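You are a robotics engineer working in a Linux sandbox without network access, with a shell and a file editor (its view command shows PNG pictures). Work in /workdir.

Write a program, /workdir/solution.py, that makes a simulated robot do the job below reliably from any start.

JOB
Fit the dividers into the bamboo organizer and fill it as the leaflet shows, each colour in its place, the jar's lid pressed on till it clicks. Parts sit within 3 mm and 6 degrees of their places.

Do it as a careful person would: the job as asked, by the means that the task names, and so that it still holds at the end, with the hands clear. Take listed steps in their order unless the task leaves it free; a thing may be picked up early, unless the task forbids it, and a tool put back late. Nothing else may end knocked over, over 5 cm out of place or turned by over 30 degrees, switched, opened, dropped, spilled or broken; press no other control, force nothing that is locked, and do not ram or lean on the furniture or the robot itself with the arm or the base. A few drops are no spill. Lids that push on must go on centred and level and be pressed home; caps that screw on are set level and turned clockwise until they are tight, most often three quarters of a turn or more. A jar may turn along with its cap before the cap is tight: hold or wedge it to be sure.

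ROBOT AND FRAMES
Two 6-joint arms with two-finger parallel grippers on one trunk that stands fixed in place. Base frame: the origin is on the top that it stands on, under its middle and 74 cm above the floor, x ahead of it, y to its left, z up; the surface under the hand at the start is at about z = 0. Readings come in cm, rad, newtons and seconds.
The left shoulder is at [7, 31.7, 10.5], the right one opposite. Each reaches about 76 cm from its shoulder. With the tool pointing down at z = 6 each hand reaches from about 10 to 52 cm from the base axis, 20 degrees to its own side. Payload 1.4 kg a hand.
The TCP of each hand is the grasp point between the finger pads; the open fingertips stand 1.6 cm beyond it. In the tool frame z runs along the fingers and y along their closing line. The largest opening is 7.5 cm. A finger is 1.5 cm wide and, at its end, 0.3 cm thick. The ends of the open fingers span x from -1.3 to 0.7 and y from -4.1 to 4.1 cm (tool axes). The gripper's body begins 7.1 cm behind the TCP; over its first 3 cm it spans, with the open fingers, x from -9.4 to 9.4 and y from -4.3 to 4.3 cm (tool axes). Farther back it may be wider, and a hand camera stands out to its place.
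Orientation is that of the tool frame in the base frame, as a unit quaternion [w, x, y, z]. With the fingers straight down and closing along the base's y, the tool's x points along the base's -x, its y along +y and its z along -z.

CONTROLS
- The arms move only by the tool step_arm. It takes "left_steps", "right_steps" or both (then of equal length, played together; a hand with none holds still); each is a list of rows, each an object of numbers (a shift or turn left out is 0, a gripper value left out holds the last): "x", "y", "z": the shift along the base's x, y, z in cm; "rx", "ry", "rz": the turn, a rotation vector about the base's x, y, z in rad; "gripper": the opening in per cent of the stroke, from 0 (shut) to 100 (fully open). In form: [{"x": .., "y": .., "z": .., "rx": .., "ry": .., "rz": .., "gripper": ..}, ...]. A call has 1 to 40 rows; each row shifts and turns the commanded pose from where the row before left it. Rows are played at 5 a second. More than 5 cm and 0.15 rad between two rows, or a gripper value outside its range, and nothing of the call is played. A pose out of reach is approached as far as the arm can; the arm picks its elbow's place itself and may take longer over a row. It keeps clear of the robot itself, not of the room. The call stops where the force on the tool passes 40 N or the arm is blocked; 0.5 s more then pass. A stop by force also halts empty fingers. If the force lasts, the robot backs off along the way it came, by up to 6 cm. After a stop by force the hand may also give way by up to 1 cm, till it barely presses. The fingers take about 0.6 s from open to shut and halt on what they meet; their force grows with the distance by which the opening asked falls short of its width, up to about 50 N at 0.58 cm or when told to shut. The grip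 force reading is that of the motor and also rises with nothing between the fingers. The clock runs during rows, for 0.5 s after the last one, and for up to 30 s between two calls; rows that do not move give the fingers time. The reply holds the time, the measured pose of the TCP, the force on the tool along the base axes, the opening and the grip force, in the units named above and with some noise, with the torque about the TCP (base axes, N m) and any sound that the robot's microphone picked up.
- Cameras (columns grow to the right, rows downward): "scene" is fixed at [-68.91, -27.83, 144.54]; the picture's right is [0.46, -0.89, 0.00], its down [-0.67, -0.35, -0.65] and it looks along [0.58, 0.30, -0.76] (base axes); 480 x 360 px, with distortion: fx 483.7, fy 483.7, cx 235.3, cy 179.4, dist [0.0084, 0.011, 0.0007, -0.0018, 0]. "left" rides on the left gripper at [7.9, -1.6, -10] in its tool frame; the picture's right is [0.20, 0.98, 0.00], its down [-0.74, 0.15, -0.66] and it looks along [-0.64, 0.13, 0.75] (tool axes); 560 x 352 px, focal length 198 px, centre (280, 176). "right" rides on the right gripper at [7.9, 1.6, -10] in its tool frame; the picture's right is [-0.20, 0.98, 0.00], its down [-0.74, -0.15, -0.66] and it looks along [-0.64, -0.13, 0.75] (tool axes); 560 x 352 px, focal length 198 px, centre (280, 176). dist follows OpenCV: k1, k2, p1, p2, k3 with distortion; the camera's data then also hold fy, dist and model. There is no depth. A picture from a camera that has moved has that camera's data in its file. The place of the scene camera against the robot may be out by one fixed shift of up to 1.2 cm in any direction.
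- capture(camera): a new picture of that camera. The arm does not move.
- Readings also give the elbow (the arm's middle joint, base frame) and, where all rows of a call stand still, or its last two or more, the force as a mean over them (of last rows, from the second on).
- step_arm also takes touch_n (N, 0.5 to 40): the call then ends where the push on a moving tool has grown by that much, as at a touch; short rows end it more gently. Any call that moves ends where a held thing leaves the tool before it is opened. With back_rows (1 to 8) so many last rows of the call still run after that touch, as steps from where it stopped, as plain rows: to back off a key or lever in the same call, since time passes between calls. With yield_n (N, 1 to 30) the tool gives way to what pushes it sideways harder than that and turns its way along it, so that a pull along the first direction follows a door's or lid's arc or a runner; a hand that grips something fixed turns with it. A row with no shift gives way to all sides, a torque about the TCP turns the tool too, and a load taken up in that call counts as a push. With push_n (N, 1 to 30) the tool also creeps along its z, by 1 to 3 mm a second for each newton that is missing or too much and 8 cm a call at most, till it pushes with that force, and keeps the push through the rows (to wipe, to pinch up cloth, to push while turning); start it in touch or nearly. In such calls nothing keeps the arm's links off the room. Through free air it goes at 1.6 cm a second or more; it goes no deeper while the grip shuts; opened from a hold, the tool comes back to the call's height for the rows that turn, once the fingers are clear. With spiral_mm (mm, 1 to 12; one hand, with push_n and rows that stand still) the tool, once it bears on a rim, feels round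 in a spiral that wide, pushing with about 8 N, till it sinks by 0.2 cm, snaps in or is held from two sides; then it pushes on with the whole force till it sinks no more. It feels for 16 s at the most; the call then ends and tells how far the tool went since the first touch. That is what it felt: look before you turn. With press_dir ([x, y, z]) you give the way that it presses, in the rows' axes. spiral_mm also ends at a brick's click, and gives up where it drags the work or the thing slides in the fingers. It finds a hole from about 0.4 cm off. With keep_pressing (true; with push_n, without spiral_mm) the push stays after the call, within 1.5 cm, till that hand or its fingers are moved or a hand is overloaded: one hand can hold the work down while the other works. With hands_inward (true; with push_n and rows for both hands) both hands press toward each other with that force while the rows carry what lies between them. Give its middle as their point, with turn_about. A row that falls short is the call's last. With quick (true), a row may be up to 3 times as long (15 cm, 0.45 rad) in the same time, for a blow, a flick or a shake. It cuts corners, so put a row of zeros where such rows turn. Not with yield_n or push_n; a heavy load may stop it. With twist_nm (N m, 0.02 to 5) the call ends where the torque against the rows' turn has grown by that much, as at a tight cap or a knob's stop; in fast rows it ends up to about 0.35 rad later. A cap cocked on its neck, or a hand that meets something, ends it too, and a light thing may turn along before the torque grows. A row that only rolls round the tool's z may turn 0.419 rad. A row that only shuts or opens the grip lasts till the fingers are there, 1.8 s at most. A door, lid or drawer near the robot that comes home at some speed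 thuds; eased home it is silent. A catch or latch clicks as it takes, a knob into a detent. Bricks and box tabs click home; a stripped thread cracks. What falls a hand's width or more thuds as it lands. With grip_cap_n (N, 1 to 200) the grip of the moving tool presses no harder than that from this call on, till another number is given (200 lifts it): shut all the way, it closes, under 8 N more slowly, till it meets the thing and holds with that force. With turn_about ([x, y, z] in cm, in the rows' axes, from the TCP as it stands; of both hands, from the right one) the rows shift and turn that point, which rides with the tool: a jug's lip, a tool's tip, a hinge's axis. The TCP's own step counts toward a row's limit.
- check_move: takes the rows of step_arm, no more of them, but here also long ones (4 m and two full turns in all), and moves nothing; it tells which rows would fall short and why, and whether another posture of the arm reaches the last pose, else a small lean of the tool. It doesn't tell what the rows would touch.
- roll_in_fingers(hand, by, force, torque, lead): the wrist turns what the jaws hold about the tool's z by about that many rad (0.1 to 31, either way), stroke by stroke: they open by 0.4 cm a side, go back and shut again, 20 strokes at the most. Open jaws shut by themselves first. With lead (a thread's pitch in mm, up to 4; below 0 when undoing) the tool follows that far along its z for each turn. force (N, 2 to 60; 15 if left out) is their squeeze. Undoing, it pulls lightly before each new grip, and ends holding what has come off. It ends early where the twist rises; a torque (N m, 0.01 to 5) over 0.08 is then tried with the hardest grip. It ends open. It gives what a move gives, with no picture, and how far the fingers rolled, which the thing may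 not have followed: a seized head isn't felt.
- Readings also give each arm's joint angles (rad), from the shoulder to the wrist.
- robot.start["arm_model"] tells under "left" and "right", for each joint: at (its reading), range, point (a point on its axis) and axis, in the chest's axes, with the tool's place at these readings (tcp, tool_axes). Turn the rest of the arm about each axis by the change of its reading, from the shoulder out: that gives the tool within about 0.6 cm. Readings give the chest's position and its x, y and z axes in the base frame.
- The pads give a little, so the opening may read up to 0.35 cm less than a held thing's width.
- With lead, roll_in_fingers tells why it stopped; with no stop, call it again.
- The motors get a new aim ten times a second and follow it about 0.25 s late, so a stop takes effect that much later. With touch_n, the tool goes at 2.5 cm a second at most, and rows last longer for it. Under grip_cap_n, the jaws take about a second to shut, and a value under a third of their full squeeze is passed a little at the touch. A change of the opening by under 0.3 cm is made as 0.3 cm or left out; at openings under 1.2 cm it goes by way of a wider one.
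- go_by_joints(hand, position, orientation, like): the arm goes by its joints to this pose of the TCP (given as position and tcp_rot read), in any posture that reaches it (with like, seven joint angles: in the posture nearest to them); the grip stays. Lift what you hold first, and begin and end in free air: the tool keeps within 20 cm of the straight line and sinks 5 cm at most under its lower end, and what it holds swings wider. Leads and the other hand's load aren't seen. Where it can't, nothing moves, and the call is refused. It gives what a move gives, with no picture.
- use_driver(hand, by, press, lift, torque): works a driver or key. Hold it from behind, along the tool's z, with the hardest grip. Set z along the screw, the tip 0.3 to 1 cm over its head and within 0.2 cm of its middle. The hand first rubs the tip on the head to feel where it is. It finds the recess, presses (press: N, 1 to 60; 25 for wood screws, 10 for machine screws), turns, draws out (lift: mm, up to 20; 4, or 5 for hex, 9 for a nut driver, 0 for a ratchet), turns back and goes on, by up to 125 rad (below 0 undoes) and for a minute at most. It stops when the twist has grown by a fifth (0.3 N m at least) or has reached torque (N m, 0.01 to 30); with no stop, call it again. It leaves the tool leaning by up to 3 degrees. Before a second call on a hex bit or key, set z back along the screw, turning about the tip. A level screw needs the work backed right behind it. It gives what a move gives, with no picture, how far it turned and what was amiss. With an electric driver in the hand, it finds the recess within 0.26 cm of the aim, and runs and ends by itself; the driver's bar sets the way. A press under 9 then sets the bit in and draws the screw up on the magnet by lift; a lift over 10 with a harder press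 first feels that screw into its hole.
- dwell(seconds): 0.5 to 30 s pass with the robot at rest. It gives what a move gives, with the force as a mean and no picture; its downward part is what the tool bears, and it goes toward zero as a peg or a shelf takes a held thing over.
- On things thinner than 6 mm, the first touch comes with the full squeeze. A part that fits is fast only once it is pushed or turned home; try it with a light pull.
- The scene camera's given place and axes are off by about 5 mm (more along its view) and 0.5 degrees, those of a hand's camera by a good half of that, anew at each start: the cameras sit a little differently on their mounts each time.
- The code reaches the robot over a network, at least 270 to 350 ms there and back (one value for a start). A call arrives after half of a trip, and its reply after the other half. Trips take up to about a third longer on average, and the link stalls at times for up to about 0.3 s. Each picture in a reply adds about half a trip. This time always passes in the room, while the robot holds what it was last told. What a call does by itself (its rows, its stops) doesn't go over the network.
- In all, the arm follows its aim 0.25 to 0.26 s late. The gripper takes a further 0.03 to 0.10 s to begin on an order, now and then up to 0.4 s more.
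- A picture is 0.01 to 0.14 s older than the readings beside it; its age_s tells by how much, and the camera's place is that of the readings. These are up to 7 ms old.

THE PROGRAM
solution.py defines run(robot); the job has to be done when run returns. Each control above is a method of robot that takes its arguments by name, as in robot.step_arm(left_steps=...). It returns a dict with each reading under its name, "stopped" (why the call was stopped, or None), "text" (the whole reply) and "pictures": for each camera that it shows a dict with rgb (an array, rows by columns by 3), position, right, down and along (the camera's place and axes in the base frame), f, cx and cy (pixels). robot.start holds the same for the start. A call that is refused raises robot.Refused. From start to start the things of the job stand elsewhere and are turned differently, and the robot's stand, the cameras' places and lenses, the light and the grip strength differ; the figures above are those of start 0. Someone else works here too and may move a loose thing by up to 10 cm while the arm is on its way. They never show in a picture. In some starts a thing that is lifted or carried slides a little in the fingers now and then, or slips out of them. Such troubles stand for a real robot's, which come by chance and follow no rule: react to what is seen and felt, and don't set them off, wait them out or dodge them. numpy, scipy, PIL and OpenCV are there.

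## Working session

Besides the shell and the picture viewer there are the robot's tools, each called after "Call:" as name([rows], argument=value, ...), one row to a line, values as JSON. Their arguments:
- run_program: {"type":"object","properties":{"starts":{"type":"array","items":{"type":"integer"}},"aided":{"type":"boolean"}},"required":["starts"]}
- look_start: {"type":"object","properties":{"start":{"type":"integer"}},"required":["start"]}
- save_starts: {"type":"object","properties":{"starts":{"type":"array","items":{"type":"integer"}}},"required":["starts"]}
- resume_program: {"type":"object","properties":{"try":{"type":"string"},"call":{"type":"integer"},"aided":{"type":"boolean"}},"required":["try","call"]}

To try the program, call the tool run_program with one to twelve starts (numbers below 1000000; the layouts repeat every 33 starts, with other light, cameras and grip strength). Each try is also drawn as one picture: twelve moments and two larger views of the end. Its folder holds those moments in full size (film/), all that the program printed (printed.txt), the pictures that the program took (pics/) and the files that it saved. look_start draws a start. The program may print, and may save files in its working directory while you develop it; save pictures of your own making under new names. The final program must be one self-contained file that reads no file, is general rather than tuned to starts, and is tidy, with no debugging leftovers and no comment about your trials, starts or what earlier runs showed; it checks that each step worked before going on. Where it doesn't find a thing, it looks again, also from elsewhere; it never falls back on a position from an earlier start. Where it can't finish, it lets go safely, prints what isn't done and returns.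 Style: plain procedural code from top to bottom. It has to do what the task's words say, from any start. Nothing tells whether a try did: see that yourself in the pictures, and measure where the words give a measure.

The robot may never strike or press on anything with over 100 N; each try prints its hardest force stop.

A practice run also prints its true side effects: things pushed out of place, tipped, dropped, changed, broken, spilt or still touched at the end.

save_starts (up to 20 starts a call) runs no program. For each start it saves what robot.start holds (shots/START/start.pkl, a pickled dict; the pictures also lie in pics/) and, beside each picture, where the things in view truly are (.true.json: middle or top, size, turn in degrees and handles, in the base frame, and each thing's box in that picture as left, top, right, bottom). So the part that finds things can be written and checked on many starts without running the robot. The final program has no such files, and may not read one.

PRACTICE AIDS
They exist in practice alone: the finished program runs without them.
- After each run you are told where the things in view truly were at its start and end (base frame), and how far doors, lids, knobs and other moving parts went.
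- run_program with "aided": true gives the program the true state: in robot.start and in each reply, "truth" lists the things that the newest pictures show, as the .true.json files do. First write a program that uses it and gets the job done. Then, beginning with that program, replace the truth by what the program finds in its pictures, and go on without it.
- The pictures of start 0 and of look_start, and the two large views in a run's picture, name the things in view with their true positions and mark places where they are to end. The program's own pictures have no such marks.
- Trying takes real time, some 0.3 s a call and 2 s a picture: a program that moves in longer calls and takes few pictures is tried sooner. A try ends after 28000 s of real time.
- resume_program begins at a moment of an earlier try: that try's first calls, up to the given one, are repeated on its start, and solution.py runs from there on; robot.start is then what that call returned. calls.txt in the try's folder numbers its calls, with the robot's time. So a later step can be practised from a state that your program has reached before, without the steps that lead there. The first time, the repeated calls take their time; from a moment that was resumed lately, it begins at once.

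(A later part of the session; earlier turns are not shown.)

```bash
cd /workdir; ls; wc -l src/*.py; cat solution.py
```

```text
__pycache__
build.py
main.py
pics
runs
shots
solution.py
src
start0
tools
v
  161 src/a_math.py
  148 src/b_shapes.py
  158 src/c_filter.py
  257 src/d_vision.py
  278 src/e_seeing.py
  133 src/f_ways.py
  114 src/g_moves.py
  152 src/h_grips.py
  161 src/i_put.py
  211 src/j_drag.py
   45 src/y_survey.py
   90 src/z_run.py
 1908 total
import sys; sys.path.insert(0,'/workdir/tools')
from devrun import *
def run(robot):
    begin(robot)
    try:
        survey(); log('missing',missing()); save('survey')
        for k in range(3):
            try: search_for('organizer'); search_for('rack'); arrange(); break
            except Trouble as e: trace('trouble','arrange',e,None); recover()
        save('arranged')
        for name in PARTS:
            ok=see_to(name); log('RESULT',name,ok); save(name.replace(' ','_'))
            if S.held: S.held=None; set_frame(name,None,pose(200),EXACT); set_opening(7)
        travel(around(27,0,17,.4)); look()
    except Exception: log('CRASH',traceback.format_exc())
    log('time',time.time()-D.t0)
```

```bash
cd /workdir; cat src/a_math.py src/b_shapes.py
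```

```text
"""Fit the dividers into the bamboo organizer and fill it as the leaflet shows.

The left arm does the work. Its hand camera measures the things, the held part and the
arm's own error by fitting shape models to the pictures, and one Kalman filter keeps all
of these estimates. Lengths are in cm, angles in rad, and poses are 4 x 4 matrices.
"""
from types import SimpleNamespace

import cv2
import numpy as np
from scipy.sparse import csr_matrix
from scipy.sparse.csgraph import dijkstra
from scipy.spatial import ConvexHull
from scipy.spatial.transform import Rotation

DEG = np.pi / 180
S = SimpleNamespace()


class Trouble(Exception):
    """A step did not work."""


# ---------------------------------------------------------------- poses

def pose(x=0.0, y=0.0, z=0.0, yaw=0.0, pitch=0.0, roll=0.0):
    """Pose from a place and turns about z, y and x. Arrays give a stack of poses."""
    x, y, z, yaw, pitch, roll = np.broadcast_arrays(x, y, z, yaw, pitch, roll)
    ca, sa, cb, sb, cc, sc = (f(a) for a in (yaw, pitch, roll) for f in (np.cos, np.sin))
    zero = np.zeros(x.shape)
    rows = [ca * cb, ca * sb * sc - sa * cc, ca * sb * cc + sa * sc, x,
            sa * cb, sa * sb * sc + ca * cc, sa * sb * cc - ca * sc, y,
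            -sb, cb * sc, cb * cc, z, zero, zero, zero, zero + 1]
    return np.stack(rows, -1).reshape(x.shape + (4, 4))


def tool_pose(x, y, z, heading, tilt):
    """Tool pointing down, its fingertips swung out along the heading by the tilt."""
    return pose(x, y, z, heading, np.pi - tilt)


def inverse(T):
    return np.linalg.inv(T)


def carry(T, points):
    """Points given in the frame T, expressed in the frame that T is given in."""
    return points @ np.swapaxes(T[..., :3, :3], -1, -2) + T[..., None, :3, 3]


def from_twist(twist):
    T = np.eye(4)
    T[:3, :3] = cv2.Rodrigues(np.array(twist[3:], float))[0]
    T[:3, 3] = twist[:3]
    return T


def to_twist(T):
    return np.r_[T[:3, 3], Rotation.from_matrix(T[:3, :3]).as_rotvec()]


def adjoint(T):
    """Matrix that takes a twist from the frame T to the frame that T is given in."""
    R = T[:3, :3]
    return np.block([[R, np.cross(T[:3, 3], R.T).T], [np.zeros((3, 3)), R]])


def difference(start, goal):
    """Shift and turn, both along the base axes, that lead from one pose to another."""
    turn = Rotation.from_matrix(goal[:3, :3] @ start[:3, :3].T).as_rotvec()
    return np.r_[goal[:3, 3] - start[:3, 3], turn]


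def shifted(T, step):
    """The pose after a shift and a turn along the base axes."""
    moved = from_twist(step) @ T
    moved[:3, 3] = T[:3, 3] + step[:3]
    return moved


def raised(T, height):
    return pose(z=height) @ T


def apart(start, goals):
    """How far a pose is from others, a turn counting as the way of a point 12 cm out."""
    return norm(goals[..., :3, 3] - start[:3, 3]) + 8.5 * norm(norm(goals[..., :3, :3] - start[:3, :3]))


def yaw_of(T):
    return np.arctan2(T[..., 1, 0], T[..., 0, 0])


def wrap(angle):
    return (angle + np.pi) % (2 * np.pi) - np.pi


def norm(vectors):
    return np.linalg.norm(vectors, axis=-1)


def unit(vectors):
    return vectors / (norm(vectors)[..., None] + 1e-12)


def combinations(*choices):
    """Every combination of the choices, as one flat array for each of them."""
    return [grid.ravel() for grid in np.meshgrid(*choices, indexing='ij')]


# ---------------------------------------------------------------- the left arm

ARM_BASE = np.array([6.0, 30.0])
SHOULDER_OUT, SHOULDER_UP = 2.0, 10.5
UPPER_ARM, FOREARM, WRIST_LINK, ELBOW_BEND = 26.4, 25.22, 7.37, 0.2404
WRIST_IN_TOOL = np.array([-4.4, 0.0, -16.66, 1.0])
JOINT_RANGE = np.array([[-2.58, 3.01], [-1.53, 2.05], [0.42, 3.05],
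                        [-1.535, 1.535], [0.04, 3.1], [-2.059, 2.059]])


def links_of(joints):
    """Frames on the six joints and of the tool, for one or many sets of joint angles."""
    q = np.moveaxis(joints, -1, 0)
    base = pose(*ARM_BASE, SHOULDER_UP, -q[0])
    shoulder = base @ pose(SHOULDER_OUT, pitch=q[1])
    elbow = shoulder @ pose(z=UPPER_ARM, pitch=q[2] - ELBOW_BEND)
    bend = elbow @ pose(z=FOREARM, pitch=q[3] + ELBOW_BEND)
    wrist = bend @ pose(z=WRIST_LINK, roll=np.pi / 2 - q[4])
    roll = wrist @ pose(yaw=-q[5])
    return base, shoulder, elbow, bend, wrist, roll, roll @ pose(*-WRIST_IN_TOOL[:3])


def joints_for(tools):
    """Joint angles for tool poses. For a pose out of reach the elbow is straight."""
    wrist = tools @ WRIST_IN_TOOL
    out = wrist[..., :2] - ARM_BASE
    azimuth = np.arctan2(out[..., 1], out[..., 0])
    M = pose(yaw=-azimuth) @ tools
    pitch = np.arctan2(M[..., 0, 2], M[..., 2, 2]) % (2 * np.pi)
    r = norm(out) - SHOULDER_OUT - WRIST_LINK * np.sin(pitch)
    z = wrist[..., 2] - SHOULDER_UP - WRIST_LINK * np.cos(pitch)
    cosine = (r * r + z * z - UPPER_ARM ** 2 - FOREARM ** 2) / (2 * UPPER_ARM * FOREARM)
    fold = np.arccos(np.clip(cosine, -1, 1))
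    lift = np.arctan2(r, z) - np.arctan2(FOREARM * np.sin(fold), UPPER_ARM + FOREARM * np.cos(fold))
    joints = np.stack([-azimuth, lift, fold + ELBOW_BEND, pitch - lift - fold - ELBOW_BEND,
                       np.pi / 2 + np.arcsin(np.clip(M[..., 1, 2], -1, 1)),
                       -np.arctan2(M[..., 1, 0], M[..., 1, 1])], -1)
    return joints


def room_of(joints):
    """How far the joints stay inside their ranges. For the elbow, 1 cm of reach counts as 0.1."""
    room = np.minimum(joints - JOINT_RANGE[:, 0], JOINT_RANGE[:, 1] - joints)
    spare_reach = 6.45 * np.square((joints[..., 2] - ELBOW_BEND).clip(0)) - 0.21
    return np.minimum(room.min(-1), spare_reach / 10)


def joint_screws(joints):
    """The twist in the base frame that a turn of each joint gives the tool."""
    screws = [adjoint(link)[:, axis] for link, axis in zip(links_of(joints), (5, 4, 4, 4, 3, 5))]
    return np.array(screws).T * [-1, 1, 1, 1, -1, -1]


# ---------------------------------------------------------------- shapes

def solid(corners, colour):
    """A convex solid with its faces, and its edges as two ends and two face normals."""
    corners = np.array(corners, float)
    hull = ConvexHull(corners)
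    normals = hull.equations[:, :3]
    edges = [[*corners[np.delete(triangle, k)], normals[face], normals[other]]
             for face, triangle in enumerate(hull.simplices)
             for k, other in enumerate(hull.neighbors[face])
             if other > face and normals[face] @ normals[other] < 0.9999]
    return dict(corners=corners, planes=np.unique(hull.equations.round(6), axis=0),
                edges=np.array(edges), colour=colour)


def box(xs, ys, zs, colour):
    return solid([(x, y, z) for x in xs for y in ys for z in zs], colour)


def drum(profile, colour):
    """A round solid from pairs of radius and height."""
    angles = np.arange(24) * 15 * DEG
    return solid([(1.005 * r * np.cos(a), 1.005 * r * np.sin(a), z)
                  for r, z in profile for a in angles], colour)


def between(low, high, cuts, width):
    """The stretches from low to high that cuts of this width leave."""
    ends = [low, *(cut + side * width / 2 for cut in sorted(cuts) for side in (-1, 1)), high]
    return list(zip(ends[::2], ends[1::2]))


def shape(parts):
    """Convex solids joined into one shape. Its skin is a set of points along its edges."""
    most = max(len(part['planes']) for part in parts)
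    corners = np.vstack([part['corners'] for part in parts])
    low, high = corners.min(0), corners.max(0)
    edges = np.vstack([part['edges'] for part in parts])
    skin = np.vstack([np.linspace(a, b, int(3 * norm(b - a)) + 2) for a, b in edges[:, :2]])
    skin = skin[np.unique((skin / 0.8).round(), axis=0, return_index=True)[1]]
    return SimpleNamespace(
        planes=np.array([np.resize(part['planes'], (most, 4)) for part in parts]),
        colours=np.array([COLOUR_NAMES.index(part['colour']) for part in parts]),
        edges=edges, skin=skin, corners=corners, middle=(low + high) / 2, half=(high - low) / 2)


def organizer_shape():
    parts = [box((-10.4, 10.4), (-7.6, 7.6), (0, FLOOR), 'bamboo')]
    for side in (-1, 1):
        parts.append(box((-11, 11), (7.6 * side, 8.2 * side), (0, RIM), 'bamboo'))
        parts.append(box((10.4 * side, 11 * side), (-7.6, 7.6), (0, RIM), 'bamboo'))
        for xs in between(-10.4, 10.4, GROOVES_X if side > 0 else GROOVES_X[:2], GROOVE):
            parts.append(box(xs, (7.2 * side, 7.6 * side), (FLOOR, RIM), 'bamboo'))
        for ys in between(-7.2, 7.2, GROOVES_Y, GROOVE):
            parts.append(box((10 * side, 10.4 * side), ys, (FLOOR, RIM), 'bamboo'))
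    return shape(parts)


def divider_shape(length, notches, notched_on_top):
    whole, cut = ((0, 2), (2, 4)) if notched_on_top else ((2, 4), (0, 2))
    parts = [box((-length / 2, length / 2), (-0.2, 0.2), whole, 'brown')]
    parts += [box(xs, (-0.2, 0.2), cut, 'brown')
              for xs in between(-length / 2, length / 2, notches, NOTCH)]
    return shape(parts)


def rack_shape():
    return shape([box((-4.5, 4.5), (-8.2, 8.2), (0, SLOT_FLOOR), 'pale')] +
                 [box((-4.5, 4.5), ys, (SLOT_FLOOR, 1.7), 'pale')
                  for ys in between(-8.2, 8.2, SLOTS.values(), 0.6)])


def stand_shape():
    return shape([box((-5.4, 5.4), (-1.8, 1.8), (0, HOLE_FLOOR), 'white')] +
                 [box((-5.4, 5.4), (side * HOLE / 2, side * 1.8), (HOLE_FLOOR, 5.4), 'white')
                  for side in (-1, 1)] +
                 [box(xs, (-HOLE / 2, HOLE / 2), (HOLE_FLOOR, 5.4), 'white')
                  for xs in between(-5.4, 5.4, (-HOLE_PITCH, 0, HOLE_PITCH), HOLE)])


def polish_shape(colour):
    return shape([drum([(1.62, 0), (1.62, 3.0), (0.85, 4.3)], colour),
                  drum([(0.79, 4.3), (0.79, 8)], colour)])


def lipstick_shape(colour):
    return shape([drum([(0.99, 0), (0.99, 2.4)], 'black'),
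                  drum([(0.99, 2.4), (0.99, 7.2)], colour)])


def finger_shape(side):
    """A finger, with its pad in the plane y = 0."""
    rings = [[(x, side * y, z) for x in (back, 0.72) for y in ys] for z, back, ys in
             [(1.42, -0.48, (0, 0.25)), (-1.23, -2.55, (0, 0.71)), (-6.6, -8.26, (0.69, 2.94))]]
    return shape([solid(rings[0] + rings[1], 'black'), solid(rings[1] + rings[2], 'black')])


# Mean and spread of each colour's redness, blueness and brightness against the table.
COLOURS = {
    'table': [(0.0, 0.0, -0.1), (0.03, 0.03, 0.28)],
    'white': [(0.02, -0.01, 0.4), (0.03, 0.04, 0.22)],
    'black': [(0.0, 0.01, -1.4), (0.06, 0.06, 0.33)],
    'bamboo': [(0.26, -0.49, 0.0), (0.05, 0.08, 0.4)],
    'pale': [(0.16, -0.26, -0.1), (0.04, 0.06, 0.35)],
    'brown': [(0.39, -0.42, -0.6), (0.07, 0.1, 0.3)],
    'red': [(1.03, 0.06, -0.08), (0.22, 0.07, 0.33)],
    'teal': [(-0.78, 0.03, -0.25), (0.2, 0.05, 0.33)],
    'yellow': [(0.15, -1.05, 0.25), (0.06, 0.25, 0.33)],
    'blue': [(-0.25, 0.56, -0.12), (0.1, 0.12, 0.35)],
    'pink': [(0.56, 0.2, 0.2), (0.06, 0.06, 0.3)],
    'orange': [(0.7, -0.82, 0.2), (0.07, 0.17, 0.3)],
    'purple': [(0.38, 0.67, -0.18), (0.08, 0.13, 0.33)],
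    'green': [(-0.26, -0.21, -0.15), (0.07, 0.06, 0.4)],
}
COLOUR_NAMES = list(COLOURS)
FLOOR, RIM, GROOVE, NOTCH, SLOT_FLOOR = 0.5, 4.6, 0.48, 0.5, 0.5
GROOVES_X, GROOVES_Y = (-5.8, -1.4, 4.4), (-3.0, 1.4)
HOLE, HOLE_PITCH, HOLE_FLOOR = 2.25, 3.4, 2.8
SLOTS = {'first long divider': 3.4, 'second long divider': 6.8, 'first cross divider': -3.4,
         'second cross divider': 0.0, 'short divider': -6.8}
FINGERS = ['finger -', 'finger +']
ROBOT_PARTS = ['trunk', 'arm base', 'right hand']
DIVIDERS = list(SLOTS)
POLISHES = [colour + ' polish' for colour in ('red', 'teal', 'yellow', 'blue')]
LIPSTICKS = [colour + ' lipstick' for colour in ('pink', 'orange', 'purple')]

SHAPES = {
    'organizer': organizer_shape(),
    'rack': rack_shape(),
    **{name: divider_shape(20.6, GROOVES_X, True) for name in DIVIDERS[:2]},
    **{name: divider_shape(15.0, GROOVES_Y, False) for name in DIVIDERS[2:4]},
    'short divider': divider_shape(10.2, [-1.0], False),
    **{name: polish_shape(name.split()[0]) for name in POLISHES},
    **{name: lipstick_shape(name.split()[0]) for name in LIPSTICKS},
    'stand': stand_shape(),
    'jar': shape([drum([(2.5, 0), (2.5, 6.3)], 'green'),
                  drum([(2.27, 6.3), (2.27, 7)], 'green')]),
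    'lid': shape([drum([(2.6, 0), (2.6, 1.4)], 'white')]),
    'leaflet': shape([solid([(x, y, z) for y in (-21, 21)
                             for x, z in ((0, 0), (14, 26.5), (19.3, 0))], 'white')]),
    'trunk': shape([drum([(6.5, 0), (6.5, 10)], 'black'), drum([(3.5, 10), (3.5, 60)], 'black')]),
    'arm base': shape([drum([(4.5, 0), (4.5, 13)], 'black')]),
    'right hand': shape([drum([(5, -2), (10, 6), (10, 30)], 'black')]),
    'finger -': finger_shape(-1),
    'finger +': finger_shape(1),
}
```

```bash
cd /workdir; cat src/c_filter.py src/d_vision.py
```

```text
# ---------------------------------------------------------------- estimates

EXACT = np.zeros(6)
HAND_SPREAD = np.repeat([0.13, 0.3 * DEG], 3)
JOINT_ERROR_SPREAD = np.array([0.7, 0.9, 1.0, 4.0, 1.5, 2.0]) * DEG


def start_estimates(start):
    """Set up the joints' errors and a frame for each part of the arm and each shape."""
    names = ['base', 'hand', 'camera', *SHAPES]
    S.frames = {name: SimpleNamespace(parent=None, local=np.eye(4), at=slice(6 * k + 6, 6 * k + 12))
                for k, name in enumerate(names)}
    S.joint_error = np.zeros(6)
    S.covariance = np.diag(np.r_[JOINT_ERROR_SPREAD ** 2, np.zeros(6 * len(names))])
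    S.known, S.lost, S.held = [], set(), None
    S.mount = inverse(read_pose(start)) @ camera_pose(start['pictures']['left'])
    set_frame('base', None, np.eye(4), [2.0] * 3 + [0.8 * DEG] * 3)
    set_frame('hand', 'arm', np.eye(4), HAND_SPREAD)
    set_frame('camera', 'hand', S.mount, [0.25] * 3 + [0.35 * DEG] * 3)
    for finger in FINGERS:
        set_frame(finger, 'hand', np.eye(4), EXACT)
    set_frame('arm base', None, pose(*ARM_BASE), EXACT)
    set_frame('right hand', None, pose(*start['right_position']), EXACT)
    for divider, y in SLOTS.items():
        set_frame(divider, 'rack', pose(0, y, SLOT_FLOOR), [0.1, 0.04, 0.01, 0.01, 0.001, 0.003])
    # In the middle of the work space the fingertips are read right to some millimetres.
    S.reading = tool_pose(40, 24, 8, 0, 0)
    note_reading(S.reading)
    hold_to('hand', None, S.reading, [0.6] * 3 + [1.0] * 3)
    note_reply(start)
    S.aim = S.reading


def read_pose(reply):
    T = pose(*reply['left_position'])
    T[:3, :3] = Rotation.from_quat(np.roll(reply['left_tcp_rot'], -1)).as_matrix()
    return T


def camera_pose(picture):
    T = pose(*picture['position'])
    axes = np.array([picture['right'], picture['down'], picture['along']]).T
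    T[:3, :3] = Rotation.from_matrix(axes).as_matrix()
    return T


def note_reply(reply):
    S.reply = reply
    S.opening = reply['left_opening']
    for finger, side in zip(FINGERS, (-1, 1)):
        S.frames[finger].local = pose(y=side * S.opening / 2)
    note_reading(read_pose(reply))


def note_reading(reading):
    """Take in a new pose reading. The farther the hand went, the less its error is known."""
    kept = np.exp(-apart(S.reading, reading) / 30)
    hand = S.frames['hand']
    hand.local = from_twist(kept * to_twist(hand.local))
    S.covariance[hand.at] *= kept
    S.covariance[:, hand.at] *= kept
    loosen('hand', np.sqrt(1 - kept ** 2) * HAND_SPREAD)
    S.reading, S.joints = reading, joints_for(reading)
    work_out_arm()


def work_out_arm():
    S.arm = links_of(S.joints + S.joint_error)[-1]
    S.screws = joint_screws(S.joints + S.joint_error)


def place_of(name):
    """The estimated pose of a frame in the base frame."""
    if name is None:
        return np.eye(4)
    if name == 'arm':
        return S.frames['base'].local @ S.arm
    return place_of(S.frames[name].parent) @ S.frames[name].local


def relative(name, other):
    return inverse(place_of(other)) @ place_of(name)


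def sensitivity(name, other=None):
    """How the pose of a frame against another, in its own axes, depends on the state."""
    rows = np.zeros((6, len(S.covariance)))
    for link, sign in ((name, 1), (other, -1)):
        while link is not None:
            if link == 'arm':
                rows[:, :6] += sign * adjoint(place_of('base')) @ S.screws
                link = 'base'
            rows[:, S.frames[link].at] += sign * adjoint(place_of(link))
            link = S.frames[link].parent
    return adjoint(inverse(place_of(name))) @ rows


def uncertainty(name, other=None):
    rows = sensitivity(name, other)
    return rows @ S.covariance @ rows.T


def set_frame(name, parent, local, spread):
    """Start a frame anew at this pose, independent of all that was known of it."""
    frame = S.frames[name]
    frame.parent, frame.local = parent, np.array(local)
    S.covariance[frame.at] = 0
    S.covariance[:, frame.at] = 0
    loosen(name, spread)


def loosen(name, spread, axes=np.eye(4)):
    """Allow for a frame having moved by this much, along axes that are given in it."""
    at, change = S.frames[name].at, adjoint(axes) * spread
    S.covariance[at, at] += change @ change.T


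def loosen_on_table(name, shift, turn):
    """Allow for a thing having slid and turned on its support."""
    upright = inverse(place_of(name))
    upright[:3, 3] = 0
    loosen(name, [shift, shift, 0.005, 5e-4, 5e-4, turn], upright)


def attach(name, parent):
    """From now on the frame rides with this parent."""
    frame = S.frames[name]
    change = np.eye(len(S.covariance))
    change[frame.at] = sensitivity(name, parent)
    frame.local, frame.parent = relative(name, parent), parent
    S.covariance = change @ S.covariance @ change.T


def update(name, other, information, twist):
    """Take in that a frame lies off by this twist against another."""
    rows = sensitivity(name, other)
    spread = S.covariance @ rows.T
    gain = spread @ np.linalg.solve(np.eye(6) + information @ rows @ spread, information)
    S.covariance = S.covariance - gain @ spread.T
    S.covariance = (S.covariance + S.covariance.T) / 2
    change = gain @ twist
    S.joint_error = S.joint_error + change[:6]
    work_out_arm()
    for frame in S.frames.values():
        frame.local = frame.local @ from_twist(change[frame.at])


def hold_to(name, other, target, spread):
    """Take in that a frame lies at this pose against another, within the spread."""
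    update(name, other, np.diag(1 / np.square(spread)), to_twist(inverse(relative(name, other)) @ target))


def riding_with(name):
    """A known thing and all that rides with it."""
    return [name] + [rider for other in S.known if S.frames[other].parent == name
                     for rider in riding_with(other)]


# ---------------------------------------------------------------- pictures


EDGE_WEIGHT = 0.2
GRIPPER_BODY = np.array([(x, y, z) for x, z in ((1.4, -6.2), (3, -10)) for y in (-5.2, 5.2)])


def project(view, points):
    """Pixels of points given in the camera's frame."""
    return view.focal * points[..., :2] / np.maximum(points[..., 2:], 0.5) + view.centre


def rays_through(view, pixels):
    rays = np.concatenate([(pixels - view.centre) / view.focal, np.ones_like(pixels[..., :1])], -1)
    return rays @ place_of('camera')[:3, :3].T


def sample(image, pixels):
    """The image at these pixels, interpolated. Outside of it the values are 0."""
    flat = pixels.reshape(-1, pixels.shape[-2], 2).astype(np.float32)
    return cv2.remap(image, flat, None, cv2.INTER_LINEAR).reshape(pixels.shape[:-1] + image.shape[2:])


def colour_features(rgb):
    """Redness, blueness and brightness against the colour of the table."""
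    light = np.log((rgb + 6) / (S.table_colour + 6))
    red, green, blue = np.moveaxis(light, -1, 0)
    return np.stack([red - green, blue - green, light.max(-1)], -1).astype(np.float32)


def colour_likelihoods(features):
    """For each colour, how well each pixel agrees with it."""
    likely = []
    for mean, spread in np.float32(list(COLOURS.values())):
        distance = np.square((features - mean) / spread) @ np.ones(3, np.float32)
        likely.append(1 / (spread.prod() * np.square(np.square(1 + distance / 6))))
    return np.array(likely)


def make_view(picture):
    rgb = picture['rgb'].astype(np.float32)
    features = colour_features(cv2.GaussianBlur(rgb, (0, 0), 0.6))
    view = SimpleNamespace(rgb=rgb, features=features, likely=colour_likelihoods(features), shares={},
                           focal=picture['f'],
                           centre=np.array([picture['cx'], picture['cy']]) - 0.5,
                           reading=camera_pose(picture) @ inverse(S.mount))
    tone = np.sqrt(cv2.GaussianBlur(rgb, (0, 0), 0.7) / S.table_colour.astype(np.float32))
    view.slopes = [cv2.Scharr(tone, -1, *order) / 32 for order in ((1, 0), (0, 1))]
    return view


def clear_of_hand(view, fingers):
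    """The part of the picture that neither the gripper's body nor these fingers hide."""
    clear = np.zeros(view.rgb.shape[:2], np.float32)
    clear[2:-2, 2:-2] = 1
    outlines = [carry(relative('hand', 'camera'), GRIPPER_BODY)]
    for finger in fingers:
        outlines += np.split(carry(relative(finger, 'camera'), SHAPES[finger].corners), 2)
    for outline in outlines:
        hull = cv2.convexHull(project(view, outline).round().astype(np.int32))
        cv2.fillConvexPoly(clear, hull, 0)
        cv2.polylines(clear, [hull], True, 0, 5)
    return clear


def cast(rays, names):
    """What the camera's rays meet first: its depth, its colour and its face's normal."""
    origin = place_of('camera')[:3, 3]
    depth = np.where(rays[:, 2] < -0.01, -origin[2] / np.minimum(rays[:, 2], -0.01), 1e4) + 0.01
    colour = np.zeros(len(rays), int)
    normal = np.tile([0.0, 0.0, 1.0], (len(rays), 1))
    for name in names:
        model, T = SHAPES[name], place_of(name)
        start, along = (origin - T[:3, 3]) @ T[:3, :3], rays @ T[:3, :3] + 1e-12
        ends = (model.middle + np.array([[-1], [1]]) * model.half - start)[:, None] / along
        near = np.flatnonzero(ends.min(0).max(-1) <= ends.max(0).min(-1))
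        if not len(near):
            continue
        slope = np.einsum('nk,pfk->npf', along[near], model.planes[..., :3], optimize=True) + 1e-14
        reach = -(model.planes[..., :3] @ start + model.planes[..., 3]) / slope
        entries = np.where(slope < 0, reach, -np.inf)
        entry = entries.max(-1)
        entry[(entry > np.where(slope > 0, reach, np.inf).min(-1)) | (entry < 0)] = np.inf
        part = entry.argmin(1)
        first = np.flatnonzero(entry.min(1) < depth[near])
        hit, part = near[first], part[first]
        depth[hit], colour[hit] = entry[first, part], model.colours[part]
        normal[hit] = model.planes[part, entries[first, part].argmax(-1), :3] @ T[:3, :3].T
    return depth, colour, normal


def visible_edges(view, names, spacing=3.0):
    """Points on the edges of these things that should show, in the first thing's frame.

    Each comes with its pixel, the picture's normal that points out of the thing, the
    colours on its two sides and the way its pixel moves with the first thing's twist.
    """
    to_camera = relative(names[0], 'camera')
    points, tangents = [], []
    for name in names:
        edges, eye = SHAPES[name].edges, relative('camera', name)[:3, 3]
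        facing = (edges[:, 2:] * (eye - edges[:, :1])).sum(-1) > 0
        sharp = (edges[:, 2] * edges[:, 3]).sum(-1) < 0.85
        edges = edges[(facing[:, 0] != facing[:, 1]) | (facing[:, 0] & sharp)]
        span, sight = edges[:, 1] - edges[:, 0], edges[:, :2].mean(1) - eye
        length = view.focal * norm(np.cross(span, unit(sight))) / np.maximum(norm(sight), 6)
        ends = np.cumsum(length / spacing)
        marks = np.arange(0.5, ends[-1]) if len(ends) else np.zeros(0)
        k = np.searchsorted(ends, marks)
        share = 1 - (ends[k] - marks) * spacing / length[k]
        T = relative(name, names[0])
        points.append(carry(T, edges[k, 0] + share[:, None] * span[k]))
        tangents.append(unit(span[k]) @ T[:3, :3].T)
    points, tangents = np.vstack(points), np.vstack(tangents)
    seen = carry(to_camera, points)
    pixels = project(view, seen)
    keep = (seen[:, 2] > 2) & (sample(view.clear, np.vstack([pixels, [0, 0]]))[:-1] > 0.99)
    points, tangents, seen, pixels = points[keep], tangents[keep], seen[keep], pixels[keep]

    along = unit(project(view, seen + 0.01 * tangents @ to_camera[:3, :3].T) - pixels)
    normals = along[:, ::-1] * [1, -1]
    sides = np.vstack([pixels - 0.02 * normals, pixels + 0.02 * normals])
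    depth, colour, face = (np.array(np.split(found, 2))
                           for found in cast(rays_through(view, sides), {*S.known, *names}))
    miss = np.abs(depth - seen[:, 2])
    flip = np.where(miss.max(0) < 0.08, colour[1] > colour[0], miss[1] < miss[0])
    normals[flip] *= -1
    colour[:, flip] = colour[::-1, flip]
    crease = ((face[0] * face[1]).sum(-1) < 0.85) | (miss.max(0) > 0.3)
    shows = (miss.min(0) < 0.08) & (depth.min(0) > seen[:, 2] - 0.08) & (
        (colour[0] != colour[1]) | crease & (colour[0] != COLOUR_NAMES.index('black')))

    slope = np.zeros((len(points), 2, 3))
    slope[:, 0, 0] = slope[:, 1, 1] = 1
    slope[:, :, 2] = -seen[:, :2] / seen[:, 2:]
    slope = view.focal / seen[:, 2, None, None] * slope @ to_camera[:3, :3]
    motion = np.concatenate([slope, np.cross(points[:, None], slope)], -1)
    return SimpleNamespace(points=points[shows], pixels=pixels[shows], normals=normals[shows],
                           inner=colour[0, shows], outer=colour[1, shows], motion=motion[shows])


def edges_after(view, names, twist):
    """The visible edges if these things were moved together by the first one's twist."""
    move = place_of(names[0]) @ from_twist(twist) @ inverse(place_of(names[0]))
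    before = {name: S.frames[name].local for name in names if S.frames[name].parent not in names}
    for name, local in before.items():
        S.frames[name].local = local @ inverse(place_of(name)) @ move @ place_of(name)
    edges = visible_edges(view, names)
    for name, local in before.items():
        S.frames[name].local = local
    return edges


def colour_share(view, inner, outer):
    """How likely each pixel is to show one colour rather than the other or the background."""
    if (inner, outer) not in view.shares:
        rivals = {outer, 2} if inner == 1 else {outer, 0, 1, 2} - {inner}
        total = view.likely[inner] + sum(view.likely[rival] for rival in rivals) + 0.3
        view.shares[inner, outer] = view.likely[inner] / total
    return view.shares[inner, outer]


def colour_step(view, edges, pixels, reach):
    """How clearly each edge's own colour ends at these pixels, from -1 to 1."""
    step = np.zeros(pixels.shape[:-1], np.float32)
    for inner, outer in set(zip(edges.inner, edges.outer)):
        own = (edges.inner == inner) & (edges.outer == outer)
        share, offset = colour_share(view, inner, outer), reach * edges.normals[own]
        step[:, own] = sample(share, pixels[:, own] - offset) - sample(share, pixels[:, own] + offset)
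    return step


def search_outline(view, edges, prior):
    """The twist, among those that the prior allows, that best fits the colours' outline."""
    outline = np.flatnonzero(edges.inner != edges.outer)
    outline = outline[::1 + len(outline) // 200]
    edges = SimpleNamespace(**{key: value[outline] for key, value in vars(edges).items()})
    metric = np.einsum('nik,nil->kl', edges.motion, edges.motion) / len(outline)
    random = np.random.default_rng(0)
    best = np.zeros((1, 6))
    for size in (40, 10, 6, 3):
        spread = np.linalg.cholesky(inverse(inverse(2 * prior) + metric / size ** 2))
        draws = np.vstack([best, np.resize(best, (600, 6)) + random.normal(size=(600, 6)) @ spread.T])
        pixels = edges.pixels + np.einsum('nik,mk->mni', edges.motion, draws, optimize=True)
        clear = sample(view.clear, pixels)
        step = sum(colour_step(view, edges, pixels, reach) for reach in (2, 4, 7)) / 3
        score = (step * clear + 0.15 * (1 - clear)).mean(1)
        best = draws[np.argsort(0.004 * (draws @ inverse(prior) * draws).sum(1) - score)[:6]]
    return best[0]


def edge_peaks(view, edges, reach):
    """The clearest steps in the picture along each edge's normal: where, and how clear."""
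    steps = np.arange(-reach - 0.5, reach + 0.6, 0.5)
    pixels = edges.pixels + steps[:, None, None] * edges.normals
    along = edges.normals[:, ::-1] * [1, -1]
    slope = sum(sample(view.slopes[k], pixels + side * along) * edges.normals[:, k, None]
                for k in (0, 1) for side in (-1, 0, 1)) / 3
    strength = norm(slope) * (sample(view.clear, pixels) > 0.99)
    fitting = np.where(edges.inner == edges.outer, 0.6,
                       0.3 + np.clip(colour_step(view, edges, pixels, 2), -0.25, 0.7))
    before, at, after = strength[:-2], strength[1:-1], strength[2:]
    clearness = fitting[1:-1] * at ** 2 / (at ** 2 + 0.025 ** 2) * ((at >= before) & (at > after))
    offsets = steps[1:-1, None] + 0.25 * (after - before) / np.maximum(2 * at - before - after, 1e-9)
    order = np.argsort(-clearness, 0)[:4]
    return np.take_along_axis(offsets, order, 0), np.take_along_axis(clearness, order, 0)


def pull_to_peaks(rows, offsets, clearness, prior, twists, scales):
    """Let each twist settle on the peaks. Gives the best one with its normal equations."""
    for scale in scales:
        left = offsets - (twists @ rows.T)[:, None]
        near = clearness * np.exp(-0.5 * np.minimum(np.square(left / scale), 50))
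        total = near.sum(1) + 0.08
        information = np.einsum('mn,nk,nl->mkl', EDGE_WEIGHT * near.sum(1) / total / scale ** 2,
                                rows, rows, optimize=True)
        pull = EDGE_WEIGHT * (near * offsets).sum(1) / total / scale ** 2 @ rows
        score = EDGE_WEIGHT * np.log(total).sum(1) - 0.5 * (twists @ inverse(prior) * twists).sum(1)
        twists = np.linalg.solve(information + inverse(prior), pull[..., None])[..., 0]
    k = score.argmax()
    return twists[k], information[k], pull[k], near[k].max(0)


def fit(view, names):
    """Fit these things, as one rigid body, to the picture. The estimates stay as they are.

    Gives the twist of the first thing, its information matrix, the share of the outline
    that was found and the outline's length in pixels, or None if too little of it shows.
    """
    prior = uncertainty(names[0], 'camera') + 1e-10 * np.eye(6)
    twist, random = np.zeros(6), np.random.default_rng(0)
    edges = visible_edges(view, names)
    if len(edges.points) < 10:
        return None
    doubt = np.sqrt(np.einsum('nik,kl,nil->n', edges.motion, prior, edges.motion).mean())
    if doubt > 4 and (edges.inner != edges.outer).sum() >= 8:
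        twist = search_outline(view, edges, prior)
    for reach, starts in [(12, 60)] * int(doubt > 2) + [(6, 30), (2.5, 1)]:
        if twist.any():
            edges = edges_after(view, names, twist)
        if len(edges.points) < 10:
            return None
        offsets, clearness = edge_peaks(view, edges, reach)
        rows = np.einsum('ni,nik->nk', edges.normals, edges.motion)
        spread = inverse(inverse(2 * prior) + rows.T @ rows / len(rows) / (reach / 5) ** 2)
        twists = twist + random.normal(size=(starts, 6)) @ np.linalg.cholesky(spread).T
        twists[0] = twist
        scales = np.geomspace(max(reach / 4, 1), 0.7, 7)
        twist, information, pull, found = pull_to_peaks(rows, offsets + rows @ twist, clearness,
                                                        prior, twists, scales)
    outline = edges.inner != edges.outer
    return SimpleNamespace(twist=np.linalg.solve(information + 1e-4 * inverse(prior), pull),
                           information=information, length=3 * outline.sum(),
                           share=(found[outline] > 0.1).sum() / max(outline.sum(), 1),
                           creases=(found[~outline] > 0.1).sum() / max((~outline).sum(), 1))
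```

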